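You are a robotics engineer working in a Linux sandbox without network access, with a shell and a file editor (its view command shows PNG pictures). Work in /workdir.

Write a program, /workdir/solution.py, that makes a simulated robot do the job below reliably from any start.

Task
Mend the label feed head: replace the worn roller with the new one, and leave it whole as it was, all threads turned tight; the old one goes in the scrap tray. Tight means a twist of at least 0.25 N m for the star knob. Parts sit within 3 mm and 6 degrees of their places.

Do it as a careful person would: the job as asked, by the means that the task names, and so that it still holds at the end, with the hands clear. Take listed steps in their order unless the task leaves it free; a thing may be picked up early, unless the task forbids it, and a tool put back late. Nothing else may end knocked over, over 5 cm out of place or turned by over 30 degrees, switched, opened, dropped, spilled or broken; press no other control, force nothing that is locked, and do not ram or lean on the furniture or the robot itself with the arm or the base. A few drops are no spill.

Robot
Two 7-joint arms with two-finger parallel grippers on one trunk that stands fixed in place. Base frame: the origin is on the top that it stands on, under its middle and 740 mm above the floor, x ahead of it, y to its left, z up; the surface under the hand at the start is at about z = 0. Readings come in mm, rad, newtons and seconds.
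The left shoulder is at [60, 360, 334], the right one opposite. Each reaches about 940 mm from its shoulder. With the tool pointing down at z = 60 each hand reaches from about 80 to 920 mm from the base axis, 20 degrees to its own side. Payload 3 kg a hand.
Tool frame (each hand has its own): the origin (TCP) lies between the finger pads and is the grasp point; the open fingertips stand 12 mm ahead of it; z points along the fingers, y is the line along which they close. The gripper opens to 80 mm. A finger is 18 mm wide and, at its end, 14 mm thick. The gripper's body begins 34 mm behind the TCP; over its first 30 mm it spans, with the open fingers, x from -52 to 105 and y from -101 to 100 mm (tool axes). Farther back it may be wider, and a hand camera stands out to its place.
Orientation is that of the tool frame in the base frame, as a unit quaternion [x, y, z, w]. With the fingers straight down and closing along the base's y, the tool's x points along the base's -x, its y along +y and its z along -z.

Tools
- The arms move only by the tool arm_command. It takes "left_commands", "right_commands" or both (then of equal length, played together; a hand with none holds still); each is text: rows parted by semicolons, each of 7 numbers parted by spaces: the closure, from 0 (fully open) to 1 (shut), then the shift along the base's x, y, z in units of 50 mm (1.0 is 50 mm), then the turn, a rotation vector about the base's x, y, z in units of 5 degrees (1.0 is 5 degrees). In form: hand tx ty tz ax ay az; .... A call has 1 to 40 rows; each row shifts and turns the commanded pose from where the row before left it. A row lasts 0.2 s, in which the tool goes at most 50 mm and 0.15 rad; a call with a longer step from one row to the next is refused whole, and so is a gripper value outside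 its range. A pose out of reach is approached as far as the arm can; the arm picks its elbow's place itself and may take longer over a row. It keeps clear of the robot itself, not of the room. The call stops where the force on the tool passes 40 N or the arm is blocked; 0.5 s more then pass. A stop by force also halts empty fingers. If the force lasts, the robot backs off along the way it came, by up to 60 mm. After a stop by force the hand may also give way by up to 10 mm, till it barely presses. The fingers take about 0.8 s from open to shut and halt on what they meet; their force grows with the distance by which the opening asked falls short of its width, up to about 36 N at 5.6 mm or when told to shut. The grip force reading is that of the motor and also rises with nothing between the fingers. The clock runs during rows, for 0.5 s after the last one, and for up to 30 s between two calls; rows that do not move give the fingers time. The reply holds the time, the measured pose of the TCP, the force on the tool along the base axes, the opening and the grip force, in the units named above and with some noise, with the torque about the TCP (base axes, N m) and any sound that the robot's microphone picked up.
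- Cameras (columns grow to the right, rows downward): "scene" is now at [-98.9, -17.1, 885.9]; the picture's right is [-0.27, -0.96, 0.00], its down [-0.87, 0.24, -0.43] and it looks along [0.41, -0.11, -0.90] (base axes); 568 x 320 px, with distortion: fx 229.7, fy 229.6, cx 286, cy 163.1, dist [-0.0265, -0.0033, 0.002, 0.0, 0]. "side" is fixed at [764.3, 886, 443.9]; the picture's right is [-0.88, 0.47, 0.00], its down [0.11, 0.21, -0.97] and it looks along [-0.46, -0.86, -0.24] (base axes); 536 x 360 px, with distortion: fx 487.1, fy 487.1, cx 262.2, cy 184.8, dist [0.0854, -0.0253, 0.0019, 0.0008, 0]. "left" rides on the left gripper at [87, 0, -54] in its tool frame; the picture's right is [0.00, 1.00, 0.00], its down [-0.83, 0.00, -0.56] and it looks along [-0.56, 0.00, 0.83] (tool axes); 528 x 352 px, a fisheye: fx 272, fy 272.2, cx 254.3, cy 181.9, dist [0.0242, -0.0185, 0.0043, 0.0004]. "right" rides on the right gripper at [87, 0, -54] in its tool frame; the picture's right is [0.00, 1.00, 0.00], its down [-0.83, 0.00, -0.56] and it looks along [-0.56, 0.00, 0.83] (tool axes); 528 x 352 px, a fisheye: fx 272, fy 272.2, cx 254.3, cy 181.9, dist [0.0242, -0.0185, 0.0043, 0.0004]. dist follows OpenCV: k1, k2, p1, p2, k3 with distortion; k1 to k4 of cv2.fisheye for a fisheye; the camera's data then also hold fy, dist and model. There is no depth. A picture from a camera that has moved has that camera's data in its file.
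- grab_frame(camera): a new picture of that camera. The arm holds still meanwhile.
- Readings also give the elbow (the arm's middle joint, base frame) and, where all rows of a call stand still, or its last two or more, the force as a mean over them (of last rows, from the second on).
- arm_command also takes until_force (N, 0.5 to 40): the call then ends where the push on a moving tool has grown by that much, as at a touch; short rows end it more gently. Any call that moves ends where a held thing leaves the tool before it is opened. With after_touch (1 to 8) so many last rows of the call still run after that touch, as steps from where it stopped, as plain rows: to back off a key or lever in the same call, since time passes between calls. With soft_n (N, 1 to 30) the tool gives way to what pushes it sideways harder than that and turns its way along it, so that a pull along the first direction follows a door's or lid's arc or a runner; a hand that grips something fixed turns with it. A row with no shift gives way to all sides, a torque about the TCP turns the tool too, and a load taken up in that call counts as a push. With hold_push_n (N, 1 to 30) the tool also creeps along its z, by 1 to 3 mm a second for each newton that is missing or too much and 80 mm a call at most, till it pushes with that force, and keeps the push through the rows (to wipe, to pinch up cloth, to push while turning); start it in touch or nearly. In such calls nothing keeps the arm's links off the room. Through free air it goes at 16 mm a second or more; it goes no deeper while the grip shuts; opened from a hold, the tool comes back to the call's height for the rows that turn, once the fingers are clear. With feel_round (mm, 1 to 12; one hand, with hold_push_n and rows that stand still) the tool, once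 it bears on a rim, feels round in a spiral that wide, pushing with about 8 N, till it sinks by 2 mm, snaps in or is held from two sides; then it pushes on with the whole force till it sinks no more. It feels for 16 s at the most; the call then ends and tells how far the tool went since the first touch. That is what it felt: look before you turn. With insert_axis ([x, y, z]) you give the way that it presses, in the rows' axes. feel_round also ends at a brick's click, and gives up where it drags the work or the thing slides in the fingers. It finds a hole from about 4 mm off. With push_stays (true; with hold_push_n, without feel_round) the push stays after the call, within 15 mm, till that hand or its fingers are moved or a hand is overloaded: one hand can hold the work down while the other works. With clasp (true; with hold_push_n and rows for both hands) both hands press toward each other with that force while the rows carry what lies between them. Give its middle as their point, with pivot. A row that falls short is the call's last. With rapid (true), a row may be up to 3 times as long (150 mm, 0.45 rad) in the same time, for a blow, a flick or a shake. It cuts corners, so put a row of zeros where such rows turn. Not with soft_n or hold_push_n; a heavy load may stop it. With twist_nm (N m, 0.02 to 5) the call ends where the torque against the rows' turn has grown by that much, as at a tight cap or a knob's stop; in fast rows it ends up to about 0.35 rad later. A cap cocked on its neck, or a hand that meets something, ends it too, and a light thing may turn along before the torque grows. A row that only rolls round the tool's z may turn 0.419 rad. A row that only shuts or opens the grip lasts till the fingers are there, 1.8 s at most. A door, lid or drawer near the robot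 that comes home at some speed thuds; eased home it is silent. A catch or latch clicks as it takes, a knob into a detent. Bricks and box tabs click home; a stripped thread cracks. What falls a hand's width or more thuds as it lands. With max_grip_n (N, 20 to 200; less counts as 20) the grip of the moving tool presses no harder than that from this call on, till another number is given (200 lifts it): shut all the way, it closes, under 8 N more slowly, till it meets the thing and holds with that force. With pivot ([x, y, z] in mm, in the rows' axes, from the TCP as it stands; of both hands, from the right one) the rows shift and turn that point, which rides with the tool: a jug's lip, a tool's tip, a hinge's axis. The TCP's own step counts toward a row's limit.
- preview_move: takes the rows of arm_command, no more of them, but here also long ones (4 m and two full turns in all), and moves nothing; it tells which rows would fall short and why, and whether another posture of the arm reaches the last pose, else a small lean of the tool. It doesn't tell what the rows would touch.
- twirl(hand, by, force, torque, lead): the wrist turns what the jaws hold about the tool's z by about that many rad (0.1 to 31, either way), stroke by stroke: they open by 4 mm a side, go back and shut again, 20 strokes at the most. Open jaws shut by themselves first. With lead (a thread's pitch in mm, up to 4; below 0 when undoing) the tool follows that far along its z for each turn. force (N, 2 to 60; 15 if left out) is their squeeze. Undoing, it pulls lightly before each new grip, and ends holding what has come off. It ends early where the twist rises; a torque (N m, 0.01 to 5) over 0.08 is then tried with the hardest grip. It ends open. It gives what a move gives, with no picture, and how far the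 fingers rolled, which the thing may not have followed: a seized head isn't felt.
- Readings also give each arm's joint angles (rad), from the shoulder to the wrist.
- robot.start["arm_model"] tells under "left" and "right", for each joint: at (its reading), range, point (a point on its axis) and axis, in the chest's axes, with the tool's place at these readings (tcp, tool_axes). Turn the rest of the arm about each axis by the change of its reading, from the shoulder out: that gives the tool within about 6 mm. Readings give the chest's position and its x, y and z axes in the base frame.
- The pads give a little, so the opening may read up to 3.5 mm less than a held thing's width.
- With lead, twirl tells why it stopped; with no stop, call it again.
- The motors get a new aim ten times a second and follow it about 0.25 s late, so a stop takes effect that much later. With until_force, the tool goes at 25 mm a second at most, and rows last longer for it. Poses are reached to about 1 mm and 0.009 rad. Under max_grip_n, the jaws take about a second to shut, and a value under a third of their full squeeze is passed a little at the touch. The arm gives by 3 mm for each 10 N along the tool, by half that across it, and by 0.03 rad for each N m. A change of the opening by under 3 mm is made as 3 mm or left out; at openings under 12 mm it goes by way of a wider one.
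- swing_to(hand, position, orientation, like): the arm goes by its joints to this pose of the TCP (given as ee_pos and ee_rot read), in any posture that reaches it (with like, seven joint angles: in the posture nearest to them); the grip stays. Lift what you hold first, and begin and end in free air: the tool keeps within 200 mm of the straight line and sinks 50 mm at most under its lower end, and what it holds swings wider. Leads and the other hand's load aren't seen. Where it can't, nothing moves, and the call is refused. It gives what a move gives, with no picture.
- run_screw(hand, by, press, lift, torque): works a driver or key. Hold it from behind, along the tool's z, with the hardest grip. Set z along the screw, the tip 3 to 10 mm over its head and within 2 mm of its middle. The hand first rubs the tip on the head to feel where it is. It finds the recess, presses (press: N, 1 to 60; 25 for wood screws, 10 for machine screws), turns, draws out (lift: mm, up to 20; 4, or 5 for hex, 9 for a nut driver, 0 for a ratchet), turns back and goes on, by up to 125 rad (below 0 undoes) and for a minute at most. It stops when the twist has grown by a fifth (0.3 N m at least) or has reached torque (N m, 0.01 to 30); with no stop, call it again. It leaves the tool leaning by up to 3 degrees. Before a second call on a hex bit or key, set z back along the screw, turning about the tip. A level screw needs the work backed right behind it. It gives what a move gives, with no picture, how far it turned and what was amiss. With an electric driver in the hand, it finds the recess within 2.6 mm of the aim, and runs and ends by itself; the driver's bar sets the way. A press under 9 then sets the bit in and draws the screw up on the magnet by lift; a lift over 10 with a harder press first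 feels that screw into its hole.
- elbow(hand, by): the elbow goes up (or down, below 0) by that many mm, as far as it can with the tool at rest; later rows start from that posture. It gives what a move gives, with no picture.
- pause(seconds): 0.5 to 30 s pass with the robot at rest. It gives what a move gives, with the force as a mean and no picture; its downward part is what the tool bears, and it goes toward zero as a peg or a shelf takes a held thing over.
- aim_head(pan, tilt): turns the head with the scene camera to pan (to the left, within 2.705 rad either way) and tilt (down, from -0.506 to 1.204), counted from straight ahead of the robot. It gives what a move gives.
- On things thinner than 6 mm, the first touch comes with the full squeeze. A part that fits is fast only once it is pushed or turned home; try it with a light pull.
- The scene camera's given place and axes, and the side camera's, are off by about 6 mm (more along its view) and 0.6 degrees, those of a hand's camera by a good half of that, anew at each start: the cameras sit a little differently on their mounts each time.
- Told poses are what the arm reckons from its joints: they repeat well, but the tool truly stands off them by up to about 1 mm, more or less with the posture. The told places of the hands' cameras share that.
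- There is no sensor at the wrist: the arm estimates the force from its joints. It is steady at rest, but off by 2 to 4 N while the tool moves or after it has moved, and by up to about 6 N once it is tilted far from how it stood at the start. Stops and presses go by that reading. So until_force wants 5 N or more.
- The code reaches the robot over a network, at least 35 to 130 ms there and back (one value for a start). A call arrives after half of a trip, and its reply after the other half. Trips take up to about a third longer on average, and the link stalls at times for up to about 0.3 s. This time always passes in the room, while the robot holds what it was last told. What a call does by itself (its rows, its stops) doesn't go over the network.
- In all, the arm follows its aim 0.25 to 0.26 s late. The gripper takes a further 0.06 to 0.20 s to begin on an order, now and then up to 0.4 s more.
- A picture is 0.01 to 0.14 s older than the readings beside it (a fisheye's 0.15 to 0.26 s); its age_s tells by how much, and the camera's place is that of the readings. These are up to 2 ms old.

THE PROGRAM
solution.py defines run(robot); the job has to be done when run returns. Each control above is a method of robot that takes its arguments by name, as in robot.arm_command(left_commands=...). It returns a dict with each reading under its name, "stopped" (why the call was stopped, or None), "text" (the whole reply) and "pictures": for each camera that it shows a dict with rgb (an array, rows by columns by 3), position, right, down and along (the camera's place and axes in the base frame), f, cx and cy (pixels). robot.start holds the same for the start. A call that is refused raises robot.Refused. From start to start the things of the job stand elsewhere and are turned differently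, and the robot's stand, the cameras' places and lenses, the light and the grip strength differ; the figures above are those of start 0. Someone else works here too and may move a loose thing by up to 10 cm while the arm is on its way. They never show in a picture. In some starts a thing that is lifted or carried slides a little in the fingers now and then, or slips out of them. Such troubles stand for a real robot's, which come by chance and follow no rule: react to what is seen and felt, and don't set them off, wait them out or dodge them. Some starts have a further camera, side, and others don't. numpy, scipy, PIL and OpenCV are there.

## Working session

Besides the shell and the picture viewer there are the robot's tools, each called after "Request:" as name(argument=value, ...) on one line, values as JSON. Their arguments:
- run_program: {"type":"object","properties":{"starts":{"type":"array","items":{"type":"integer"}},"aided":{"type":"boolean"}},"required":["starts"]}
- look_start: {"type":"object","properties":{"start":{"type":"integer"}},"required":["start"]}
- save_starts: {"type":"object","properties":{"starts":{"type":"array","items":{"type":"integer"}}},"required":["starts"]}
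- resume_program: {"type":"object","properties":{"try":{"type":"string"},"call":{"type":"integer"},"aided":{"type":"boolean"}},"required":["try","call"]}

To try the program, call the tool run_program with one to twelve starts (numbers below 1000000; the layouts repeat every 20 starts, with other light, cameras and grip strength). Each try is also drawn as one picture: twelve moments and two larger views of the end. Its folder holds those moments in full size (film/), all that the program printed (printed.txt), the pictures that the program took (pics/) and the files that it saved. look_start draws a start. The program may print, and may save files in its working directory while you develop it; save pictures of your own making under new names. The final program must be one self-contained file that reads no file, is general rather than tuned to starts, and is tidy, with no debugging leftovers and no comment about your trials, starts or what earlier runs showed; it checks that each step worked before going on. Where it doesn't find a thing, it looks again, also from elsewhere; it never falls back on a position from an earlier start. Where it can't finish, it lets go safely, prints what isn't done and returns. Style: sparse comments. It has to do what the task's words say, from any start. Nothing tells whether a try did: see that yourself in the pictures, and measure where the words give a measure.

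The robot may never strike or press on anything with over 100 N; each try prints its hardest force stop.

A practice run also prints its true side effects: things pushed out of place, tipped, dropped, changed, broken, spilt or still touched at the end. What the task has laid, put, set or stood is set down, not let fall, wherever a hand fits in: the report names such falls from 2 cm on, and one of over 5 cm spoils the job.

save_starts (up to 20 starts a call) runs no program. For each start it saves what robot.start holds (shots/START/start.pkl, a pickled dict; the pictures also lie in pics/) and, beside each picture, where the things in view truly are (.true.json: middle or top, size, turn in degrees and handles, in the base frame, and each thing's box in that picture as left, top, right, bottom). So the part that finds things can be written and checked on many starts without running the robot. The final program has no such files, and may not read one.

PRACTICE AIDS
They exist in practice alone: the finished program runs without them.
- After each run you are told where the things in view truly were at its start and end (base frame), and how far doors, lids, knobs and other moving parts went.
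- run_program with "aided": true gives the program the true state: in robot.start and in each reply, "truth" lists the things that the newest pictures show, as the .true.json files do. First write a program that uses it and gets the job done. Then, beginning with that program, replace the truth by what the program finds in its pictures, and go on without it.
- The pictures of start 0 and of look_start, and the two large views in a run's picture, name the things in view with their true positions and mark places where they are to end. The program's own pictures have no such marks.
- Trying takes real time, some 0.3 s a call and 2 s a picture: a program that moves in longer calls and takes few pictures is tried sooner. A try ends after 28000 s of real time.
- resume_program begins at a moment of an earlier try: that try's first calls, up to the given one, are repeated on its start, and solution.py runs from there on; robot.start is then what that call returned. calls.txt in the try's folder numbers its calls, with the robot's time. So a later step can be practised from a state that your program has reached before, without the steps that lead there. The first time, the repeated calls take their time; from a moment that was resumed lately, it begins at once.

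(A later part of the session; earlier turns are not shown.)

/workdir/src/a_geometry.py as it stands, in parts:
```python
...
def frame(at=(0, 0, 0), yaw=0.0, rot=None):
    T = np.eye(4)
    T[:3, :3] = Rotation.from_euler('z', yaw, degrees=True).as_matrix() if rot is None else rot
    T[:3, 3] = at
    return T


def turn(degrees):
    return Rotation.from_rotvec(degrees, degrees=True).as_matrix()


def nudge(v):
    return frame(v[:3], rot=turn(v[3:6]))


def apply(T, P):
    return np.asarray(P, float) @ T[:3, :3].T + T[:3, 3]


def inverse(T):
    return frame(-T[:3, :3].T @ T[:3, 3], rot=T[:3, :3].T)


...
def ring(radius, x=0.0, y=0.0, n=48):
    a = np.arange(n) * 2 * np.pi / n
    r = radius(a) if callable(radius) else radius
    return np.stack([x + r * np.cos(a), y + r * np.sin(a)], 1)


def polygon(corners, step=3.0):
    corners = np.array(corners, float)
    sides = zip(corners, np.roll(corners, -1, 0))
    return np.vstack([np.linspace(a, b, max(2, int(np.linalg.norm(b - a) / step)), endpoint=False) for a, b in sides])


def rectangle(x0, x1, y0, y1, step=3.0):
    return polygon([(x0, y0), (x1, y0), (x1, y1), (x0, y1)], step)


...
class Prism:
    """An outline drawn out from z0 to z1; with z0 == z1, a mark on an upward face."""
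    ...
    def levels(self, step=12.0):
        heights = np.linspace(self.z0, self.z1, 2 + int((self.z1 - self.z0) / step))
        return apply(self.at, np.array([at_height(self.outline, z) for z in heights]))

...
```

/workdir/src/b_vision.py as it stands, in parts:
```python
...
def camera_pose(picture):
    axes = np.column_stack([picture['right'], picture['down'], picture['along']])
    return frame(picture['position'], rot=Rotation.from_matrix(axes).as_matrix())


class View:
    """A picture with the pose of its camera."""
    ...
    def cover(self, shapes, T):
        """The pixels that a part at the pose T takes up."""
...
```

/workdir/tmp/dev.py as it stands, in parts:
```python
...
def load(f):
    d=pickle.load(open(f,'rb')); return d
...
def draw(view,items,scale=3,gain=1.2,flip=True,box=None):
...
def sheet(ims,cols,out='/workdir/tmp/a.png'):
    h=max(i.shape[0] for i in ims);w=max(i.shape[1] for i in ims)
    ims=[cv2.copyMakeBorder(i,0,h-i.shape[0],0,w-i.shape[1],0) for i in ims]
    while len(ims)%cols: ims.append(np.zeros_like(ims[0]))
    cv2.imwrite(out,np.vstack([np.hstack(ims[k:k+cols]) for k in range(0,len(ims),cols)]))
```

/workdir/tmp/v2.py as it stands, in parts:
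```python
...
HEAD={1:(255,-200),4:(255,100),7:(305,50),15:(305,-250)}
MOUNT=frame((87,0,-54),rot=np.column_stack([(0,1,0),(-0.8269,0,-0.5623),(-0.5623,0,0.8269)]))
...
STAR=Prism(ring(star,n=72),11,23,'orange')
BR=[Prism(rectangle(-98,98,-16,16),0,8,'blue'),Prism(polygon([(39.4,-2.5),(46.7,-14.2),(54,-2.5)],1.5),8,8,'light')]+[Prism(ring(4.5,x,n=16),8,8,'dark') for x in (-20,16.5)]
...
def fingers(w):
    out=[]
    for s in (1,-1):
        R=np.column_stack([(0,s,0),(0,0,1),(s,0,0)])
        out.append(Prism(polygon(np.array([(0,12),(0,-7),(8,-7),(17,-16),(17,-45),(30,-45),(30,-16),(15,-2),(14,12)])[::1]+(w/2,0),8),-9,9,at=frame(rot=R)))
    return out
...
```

View /workdir/tmp/a.png

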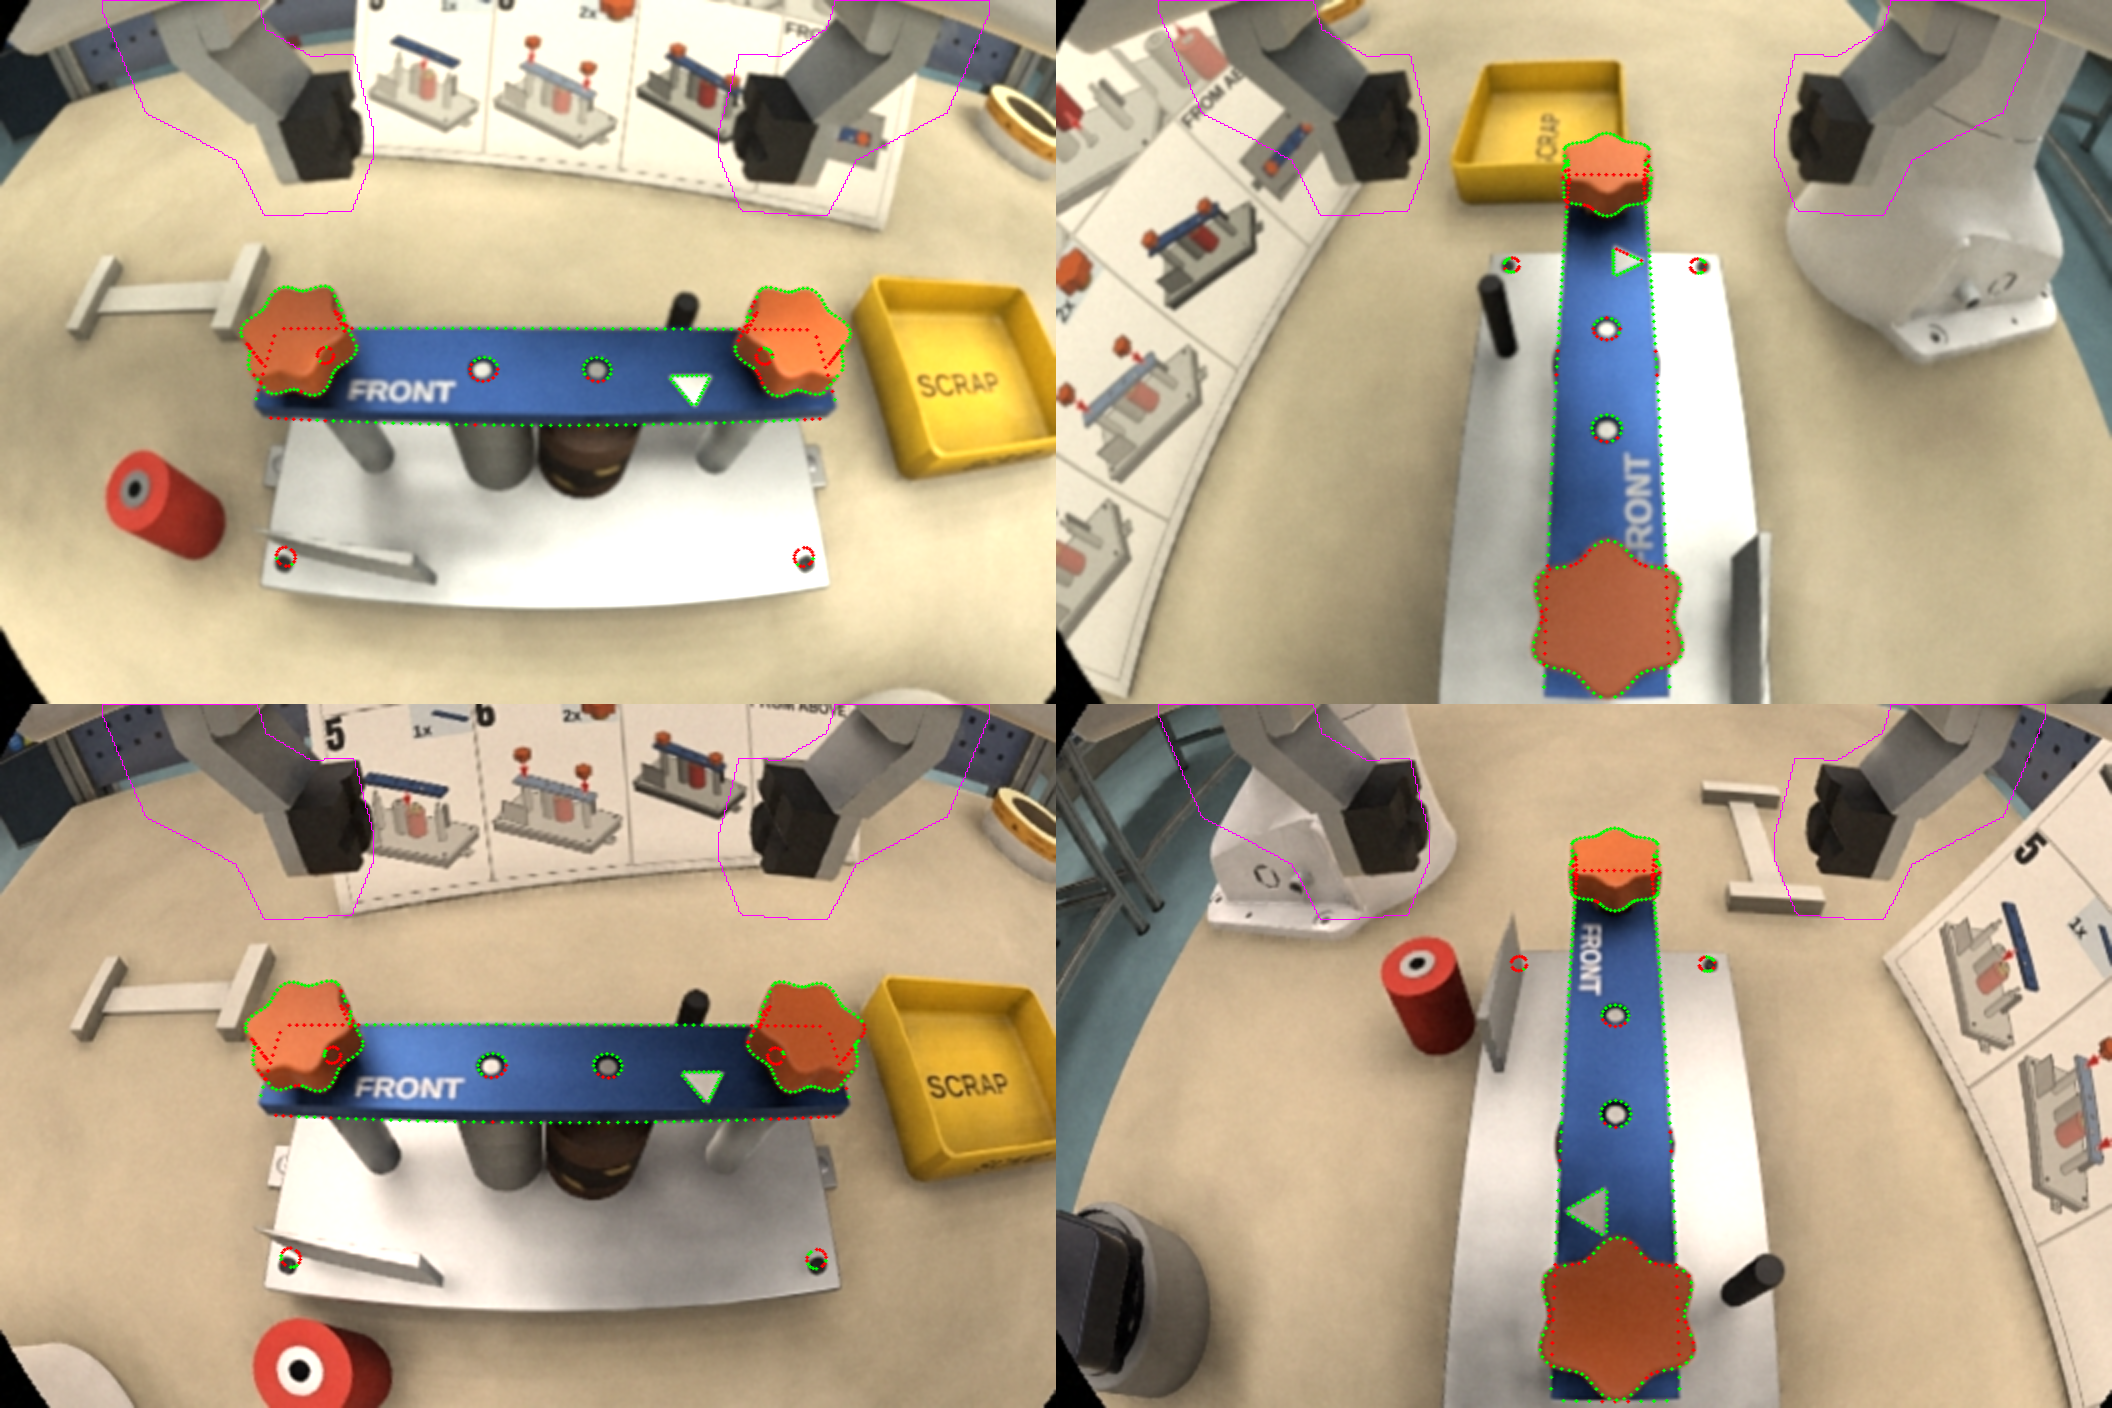

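```bash
cd /workdir && cat > tmp/v3.py <<'EOF'
exec(open('/workdir/tmp/v2.py').read().split('ims=[]')[0])
def S(s,c=(0,0,0),d=(0,0,0)):
    T=np.eye(4); T[:3,:3]=np.diag(1+np.array(s)/100); T[:3,3]=np.array(c)-T[:3,:3]@np.array(c)+d; return T
SCREWS=[Prism(ring(3.5,n=16),29,31.5,'dark')]
for free in (0,1):
  for st,hc in HEAD.items():
    views=[];tools=[]
    for n in ('cal0','cal1','cal2','cal3','knob0','knob1'):
        d=load(f'runs/006_start{st}/{n}.pkl'); C=camera_pose(d['pic'])
        tool=C@inverse(MOUNT)
        tool[:3,3]=d['read'][d['hand']+'_ee_pos']
        v=View(d['pic'],tool@MOUNT); v.hidden=cv2.dilate(v.cover(fingers(80),tool),np.ones((13,13),np.uint8))
        views.append(v);tools.append(tool)
    H0=frame((hc[0],hc[1],0),-90)
    def terms(v):
        H=H0@frame((v[0],v[1],0),v[2]); M=nudge(v[5:11])@MOUNT; out=[]; m=v[11:]
        for k,(view,tool) in enumerate(zip(views,tools)):
            T=inverse(tool@M)@H; B=T@frame((0,0,98))
            out+=[(view,BR[0],B@S((m[0],m[1],m[2]),(0,0,8))),(view,BR[1],B@S((m[3],m[4],0),(46.7,-6,8),(m[5],m[6],0)))]
            out+=[(view,BR[2],B@S((m[7],m[7],0),(-20,0,8),(m[8],0,0))),(view,BR[3],B@S((m[7],m[7],0),(16.5,0,8),(m[9],0,0)))]
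            out+=[(view,SCREWS[0],T@frame((a*(113+m[10]),b*(52+m[11]),m[12]))@S((m[13],m[13],0))) for a in (1,-1) for b in (1,-1)]
            out+=[(view,STAR,T@frame((x,0,106+m[16]),a)@S((m[14],m[14],m[15]),(0,0,23))) for x,a in ((-78,v[3]),(78,v[4]))]
        return out
    sp=np.array([1,3,20,10,10,1,1,10,1,1,2,2,1,20,3,20,1.])*(1 if free else 1e-3)
    v,q=fit(terms,[10,10,5,20,20,3,3,3,.4,.4,.4,*sp],(14,10,6,3,2,2,2))
    H=H0@frame((v[0],v[1],0),v[2])
    print(st,'head err',H[:2,3]-hc,v[2:5],'mount',v[5:11],'q %.2f'%q)
    if free: print('     bridge',v[11:14],'tri',v[14:18],'holes',v[18:21],'screw',v[21:25],'star',v[25:28])
EOF
python tmp/v3.py
```

```text
1 head err [-0.22 -0.03] [0.04 0.14 0.29] mount [ 2.71  0.61 -1.25  0.3   0.36 -0.07] q 0.63
4 head err [-0.02 -0.06] [0.08 0.02 0.26] mount [ 2.08  3.47  2.21 -0.13  0.27 -0.35] q 0.61
7 head err [0.27 0.1 ] [-0.03  0.06 -0.03] mount [-4.65 -0.77  2.4  -0.18  0.15  0.13] q 0.64
15 head err [ 0.3  -0.11] [0.09 0.1  0.25] mount [-3.71  3.08 -1.71  0.07 -0.1   0.01] q 0.65
1 head err [-0.22 -0.06] [0.06 0.03 0.2 ] mount [ 2.86  0.53 -0.93  0.24  0.3  -0.06] q 0.75
     bridge [-0.02 -0.76 -2.21] tri [ 1.84 -0.18  0.36 -0.27] holes [-1.12 -0.54 -0.06] screw [ 1.98  2.96 -2.84  1.99] star [ 2.64 -2.4  -0.85]
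4 head err [ 0.02 -0.03] [ 0.13  0.02 -0.13] mount [ 2.29  3.25  2.07 -0.23  0.2  -0.39] q 0.76
     bridge [ -0.31  -1.38 -97.5 ] tri [-0.77 -2.41  0.35 -0.26] holes [-74.62   3.13   3.67] screw [ 2.01  3.07 -2.36  9.71] star [ 2.87 -3.75 -0.35]
7 head err [0.28 0.17] [-0.    0.12 -0.03] mount [-4.52 -0.75  2.53 -0.16  0.12  0.14] q 0.74
     bridge [-0.07 -0.23 -2.8 ] tri [ 1.02 -1.55  0.35 -0.19] holes [-1.38 -0.45  0.03] screw [ 2.09  3.05 -2.75  8.77] star [ 2.99 -4.83 -0.7 ]
15 head err [ 0.32 -0.1 ] [0.08 0.08 0.14] mount [-3.65  3.   -1.44  0.01 -0.11  0.02] q 0.78
     bridge [-0.13 -0.8   0.57] tri [ 2.2  -0.03  0.43 -0.28] holes [-193.29   -0.38    0.08] screw [ 1.99  2.99 -2.65  3.52] star [ 2.92 -3.9  -0.74]
```

```bash
cd /workdir && cat > src/c_parts.py <<'EOF'
class Part:
    """A loose part: its shapes stand on z = 0; the fingers hold it at the height grip, closing along its y."""

    def __init__(self, name, shapes, grip, width, period):
        self.name, self.shapes, self.grip, self.width, self.period = name, shapes, grip, width, period
        self.colour = shapes[0].colour
        self.points = np.vstack([shape.levels().reshape(-1, 3) for shape in shapes if shape.z1 > shape.z0])
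        self.height = self.points[:, 2].max()
        self.middle = np.array([0, 0, self.height / 2])
        self.pose = None


def mark(outline, z, colour):
    return Prism(outline, z, z, colour)


def roller(name, colour, hub):
    return Part(name, [Prism(ring(20), 0, 56, colour), mark(ring(9, n=32), 56, hub), mark(ring(4.3, n=24), 56, 'dark')],
                49, 39.4, 0)


def knob(name):
    star = ring(lambda a: 16.75 + 1.85 * np.cos(6 * a), n=72)
    return Part(name, [Prism(star, 10.6, 22.6, 'orange'), Prism(ring(9, n=16), 0, 10.6)], 19.5, 31.4, 60)


def collar():
    return Part('collar', [Prism(ring(12), 0, 12, 'yellow'), mark(ring(4.3, n=24), 12, 'dark')], 13.5, 21.6, 0)


def bridge():
    holes = [mark(ring(4.5, x, n=20), 8, 'dark') for x in (-POST, DRIVE, SHAFT, POST)]
    arrow = mark(polygon([(39.7, -2.8), (47.1, -14.4), (54.4, -2.8)], 1.5), 8, 'light')
    return Part('bridge', [Prism(rectangle(-98, 98, -16, 16), 0, 8, 'blue'), arrow, *holes], 13, 31.6, 180)


def tray():
    return Part('scrap tray', [Prism(rectangle(-75, 75, -60, 60), 0, 38, 'yellow')], 0, 0, 180)


# The feed head, in its own axes: x along the bridge, y toward its back.
POST, DRIVE, SHAFT = 78.0, -20.5, 16.5
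PLATE_TOP, ROLLER_TOP, BRIDGE_SEAT, SHAFT_TOP, KNOB_SEAT, STUD_TOP = 29.0, 85.0, 98.0, 105.0, 106.0, 117.0
PITCH = 1.25
HEAD_SCREWS = [Prism(ring(3.7, x, y, 16), 26.5, 29, 'dark') for x in (-115, 115) for y in (-55, 55)]
HEAD_BODY = [Prism(rectangle(-132, 132, -63, 63), 0, PLATE_TOP), Prism(rectangle(-98, 98, -20, 20), 0, 129),
             Prism(ring(6, 59, 47, 8), 0, 90), Prism(rectangle(-112, -43, -58, -43), 0, 80)]

# The hand, in the tool's axes.
DOWN = frame(rot=np.diag([-1.0, 1.0, -1.0]))
MOUNT = frame((87, 0, -54), rot=turn((0, -34.22, 0)) @ turn((0, 0, 90)))


def fingers(opening):
    side = np.array([(0, 12), (0, -7), (8, -7), (17, -16), (17, -45), (30, -45), (30, -16), (15, -2), (14, 12)], float)
    return [Prism(polygon(side + (opening / 2, 0), 8), -9, 9, at=frame(rot=np.array([[0, 0, s], [s, 0, 0], [0, 1, 0]])))
            for s in (1, -1)]
EOF
ls runs/002_start0/*.pkl; cat > tmp/v4.py <<'EOF'
exec(open('/workdir/tmp/dev.py').read())
np.set_printoptions(precision=2,suppress=True,linewidth=200)
def mkview(f,M=MOUNT,grow=3):
    d=load(f); tool=camera_pose(d['pic'])@inverse(MOUNT); h=d.get('hand','left')
    tool[:3,3]=d['read'][h+'_ee_pos']
    v=View(d['pic'],tool@M); v.hidden=cv2.dilate(v.cover(fingers(d['read'][h+'_gripper_width']),tool),np.ones((grow,grow),np.uint8))
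    v.tool=tool; v.d=d
    return v
BR=bridge(); K=knob('k'); C=collar(); NEW=roller('new','red','grey'); OLD=roller('old','dark','light')
def sh(p): return [s for s in p.shapes if s.colour]
if __name__=='__main__':
    views=[mkview(f,grow=11) for f in ['runs/008_start0/h_bridge_on.pkl','runs/008_start0/h_b9.pkl','runs/008_start0/h_b1.pkl']+glob.glob('runs/009_start0/h_k1_0.pkl')+['runs/008_start0/h_bare1.pkl','runs/008_start0/h_bare2.pkl','runs/008_start0/h_c0.pkl']]
    H0=frame((255,-100,0),-90)
    def terms(v):
        H=H0@frame((v[0],v[1],0),v[2]); M=nudge(v[3:9])@MOUNT; out=[]
        for k,view in enumerate(views):
            T=inverse(view.tool@M)@H
            out+=[(view,s,T) for s in HEAD_SCREWS]
            if k<4: out+=[(view,s,T@frame((0,0,98))) for s in BR.shapes]
        return out
    v,q=fit(terms,[.3,.3,.1,3,3,3,.4,.4,.4]); print(v,q)
    pickle.dump(nudge(v[3:9])@MOUNT,open('tmp/mount0.pkl','wb'))
    sheet([draw(view,[(s,T) for vv,s,T in terms(v) if vv is view],1.3) for view in views[:6]],3)
EOF
python tmp/v4.py
```

```text
runs/002_start0/head0.pkl
runs/002_start0/head1.pkl
runs/002_start0/head2.pkl
runs/002_start0/head3.pkl
runs/002_start0/head4.pkl
runs/002_start0/leaf0.pkl
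runs/002_start0/leaf1.pkl
runs/002_start0/leaf2.pkl
runs/002_start0/new0.pkl
[-0.16  0.01 -0.04 -2.55  1.23 -0.86 -0.01 -0.2   0.09] 0.7400530503978779
```

View /workdir/tmp/a.png

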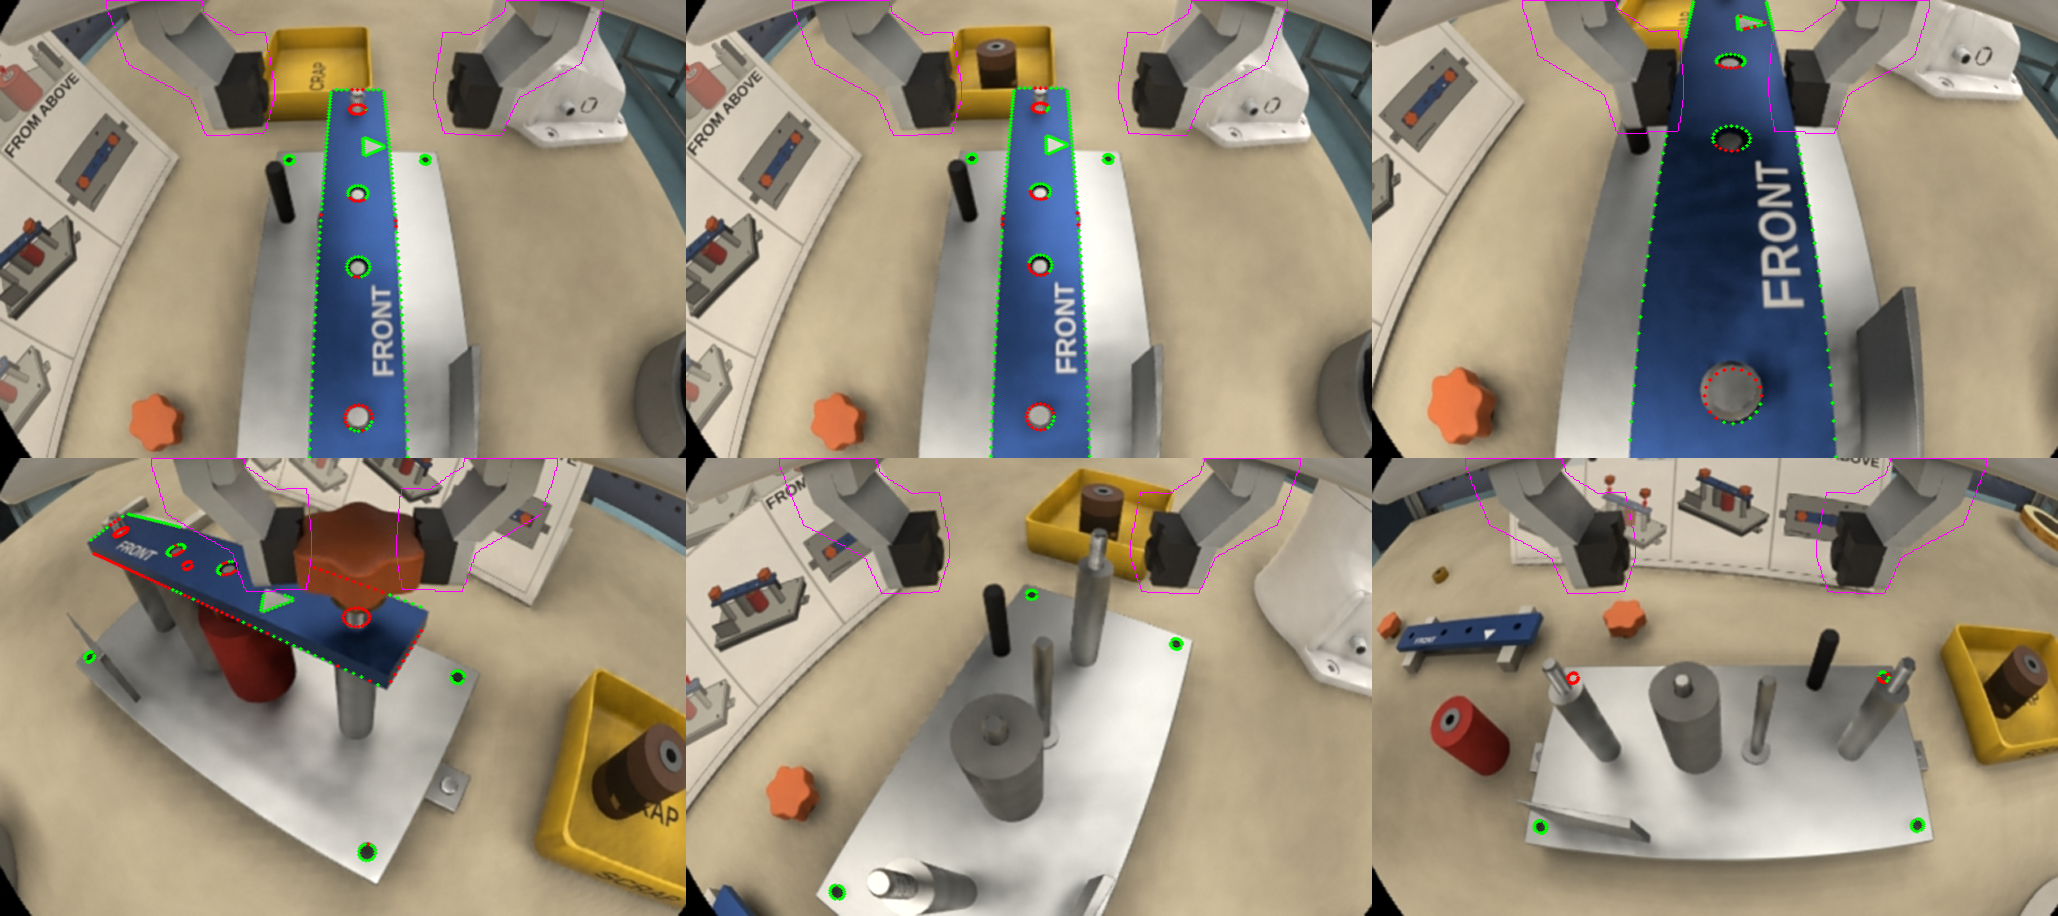

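```bash
cd /workdir && cat > tmp/v5.py <<'EOF'
exec(open('/workdir/tmp/v4.py').read().split("if __name__")[0])
import time
M=pickle.load(open('tmp/mount0.pkl','rb'))
R8='runs/008_start0/h_%s.pkl'; R9='runs/009_start0/h_%s.pkl'
cases=[(K,R9%n) for n in ('k0','k1_0','k1_3','k2_7','j1')]+[(C,R8%n) for n in ('c2','c3','c5','c6_2')]+[(NEW,R8%n) for n in ('n2','n3','n4_0')]+[(OLD,R8%n) for n in ('w1','w2')]+[(BR,R8%n) for n in ('b1','b2','b4','b6_0')]
ims=[]; rng=np.random.default_rng(0)
for p,f in cases:
    view=mkview(f,M)
    G0=inverse(DOWN)
    def run(v0):
        G=lambda v: G0@nudge(v+v0)@frame((0,0,-p.grip))
        terms=lambda v:[(view,s,inverse(M)@G(v)) for s in sh(p)]
        v,q=fit(terms,[4,.5,4,.5,6,1 if p.period else .01],(14,9,5,3,2,2))
        return v+v0,q,terms(v),view.tool@G(v)
    t=time.time(); v,q,tt,W=run(np.zeros(6)); t=time.time()-t
    ok=0
    for k in range(12):
        v2=run(np.array([rng.uniform(-6,6),0,rng.uniform(-6,6),0,rng.uniform(-12,12),0]))[0]
        ok+=np.abs(v2-v).max()<1
    tr=[ (t['centre'],t['foot_top_z'],t['tilt']) for t in view.d['truth'] or [] if 'centre' in t and np.linalg.norm(np.array(t['centre'])-apply(W,p.middle))<6]
    print(f[-12:],v,'q %.2f'%q,'world',W[:3,3],tr,'basin',ok,'t %.2f'%t)
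    ims.append(draw(view,[(s,T) for _,s,T in tt],2,1.6)[:400,330:760] if p is not BR else draw(view,[(s,T) for _,s,T in tt],1.15,1.6)[:400,90:520])
sheet(ims,5)
EOF
python tmp/v5.py
```

```text
rt0/h_k0.pkl [-1.31  0.12 -0.41  0.08  0.77 -0.18] q 0.95 world [ 253.9  -178.33  155.69] [([254.0, -178.0, 167.0], [155.0, 179.0], 0)] basin 3 t 0.04
0/h_k1_0.pkl [-1.35  0.03 -0.43  0.08  0.68 -0.15] q 1.00 world [ 253.73 -179.22  118.07] [([254.0, -179.0, 129.0], [118.0, 141.0], 0)] basin 5 t 0.04
0/h_k1_3.pkl [-1.24  0.02 -0.53  0.14  0.35 -0.14] q 0.98 world [ 257.23 -179.58  117.97] [([257.0, -180.0, 129.0], [118.0, 141.0], 0)] basin 3 t 0.04
0/h_k2_7.pkl [ 0.23  0.06 -0.75  0.    0.33 -0.04] q 0.67 world [ 256.09 -177.96  107.95] [([255.0, -178.0, 119.0], [107.0, 130.0], 0)] basin 2 t 0.04
rt0/h_j1.pkl [-1.45  0.04 -0.82  0.04 -0.14 -0.21] q 0.95 world [254.68 -22.67 116.97] [([255.0, -23.0, 128.0], [116.0, 140.0], 1)] basin 8 t 0.05
rt0/h_c2.pkl [-0.04  0.07  0.05 -0.02 -0.19 -0.  ] q 0.50 world [ 255.17 -116.73   85.25] [([255.0, -117.0, 91.0], [85.0, 97.0], 0)] basin 6 t 0.06
rt0/h_c3.pkl [-0.14  0.05  0.1   0.01  0.02 -0.  ] q 0.81 world [ 254.78 -117.21  111.3 ] [([254.0, -117.0, 117.0], [111.0, 123.0], 0)] basin 5 t 0.05
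rt0/h_c5.pkl [0. 0. 0. 0. 0. 0.] q 0.00 world [500.47 300.13  46.6 ] [] basin 0 t 0.04
0/h_c6_2.pkl [-0.49  0.1  -0.02 -0.04  0.68  0.  ] q 0.79 world [ 256.96 -116.45  105.18] [([257.0, -117.0, 111.0], [105.0, 117.0], 1)] basin 9 t 0.05
rt0/h_n2.pkl [ 0.55  0.05  1.46 -0.04 -0.1  -0.  ] q 0.83 world [256.37  90.75   0.06] [([256.0, 91.0, 28.0], [0.0, 56.0], 0)] basin 10 t 0.08
rt0/h_n3.pkl [-0.43  0.06  2.1  -0.14 -0.94 -0.  ] q 0.78 world [ 255.88 -117.01  128.8 ] [([255.0, -117.0, 156.0], [128.0, 184.0], 0)] basin 11 t 0.05
0/h_n4_0.pkl [-0.34  0.05  2.04 -0.12 -0.75 -0.  ] q 0.85 world [ 255.42 -117.23   94.54] [([255.0, -117.0, 122.0], [94.0, 150.0], 0)] basin 8 t 0.07
rt0/h_w1.pkl [ 1.17 -0.35 -0.07  0.32  0.91 -0.  ] q 0.45 world [ 255.44 -117.95   27.74] [([255.0, -117.0, 57.0], [29.0, 85.0], 0)] basin 9 t 0.06
rt0/h_w2.pkl [-1.67  0.11  1.96  0.31 -1.03 -0.  ] q 0.83 world [ 255.15 -116.35  118.17] [([254.0, -116.0, 146.0], [118.0, 174.0], 0)] basin 11 t 0.05
rt0/h_b1.pkl [-0.45  0.07  2.06 -0.11 -0.31 -0.23] q 0.84 world [255.   -99.79  98.26] [([255.0, -100.0, 102.0], [98.0, 106.0], 0)] basin 8 t 0.10
rt0/h_b2.pkl [-0.32  0.05  2.07 -0.04 -0.28 -0.23] q 0.93 world [254.69 -99.9  123.37] [([254.0, -100.0, 127.0], [123.0, 131.0], 0)] basin 12 t 0.11
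rt0/h_b4.pkl [-0.28  0.07  2.06 -0.04 -0.25 -0.23] q 1.00 world [369.65 169.94  16.26] [([370.0, 170.0, 20.0], [16.0, 24.0], 0)] basin 12 t 0.10
0/h_b6_0.pkl [ 0.15  0.06  1.97 -0.04 -0.16 -0.19] q 0.96 world [ 255.29 -100.28  122.17] [([255.0, -101.0, 126.0], [122.0, 130.0], 0)] basin 12 t 0.08
```

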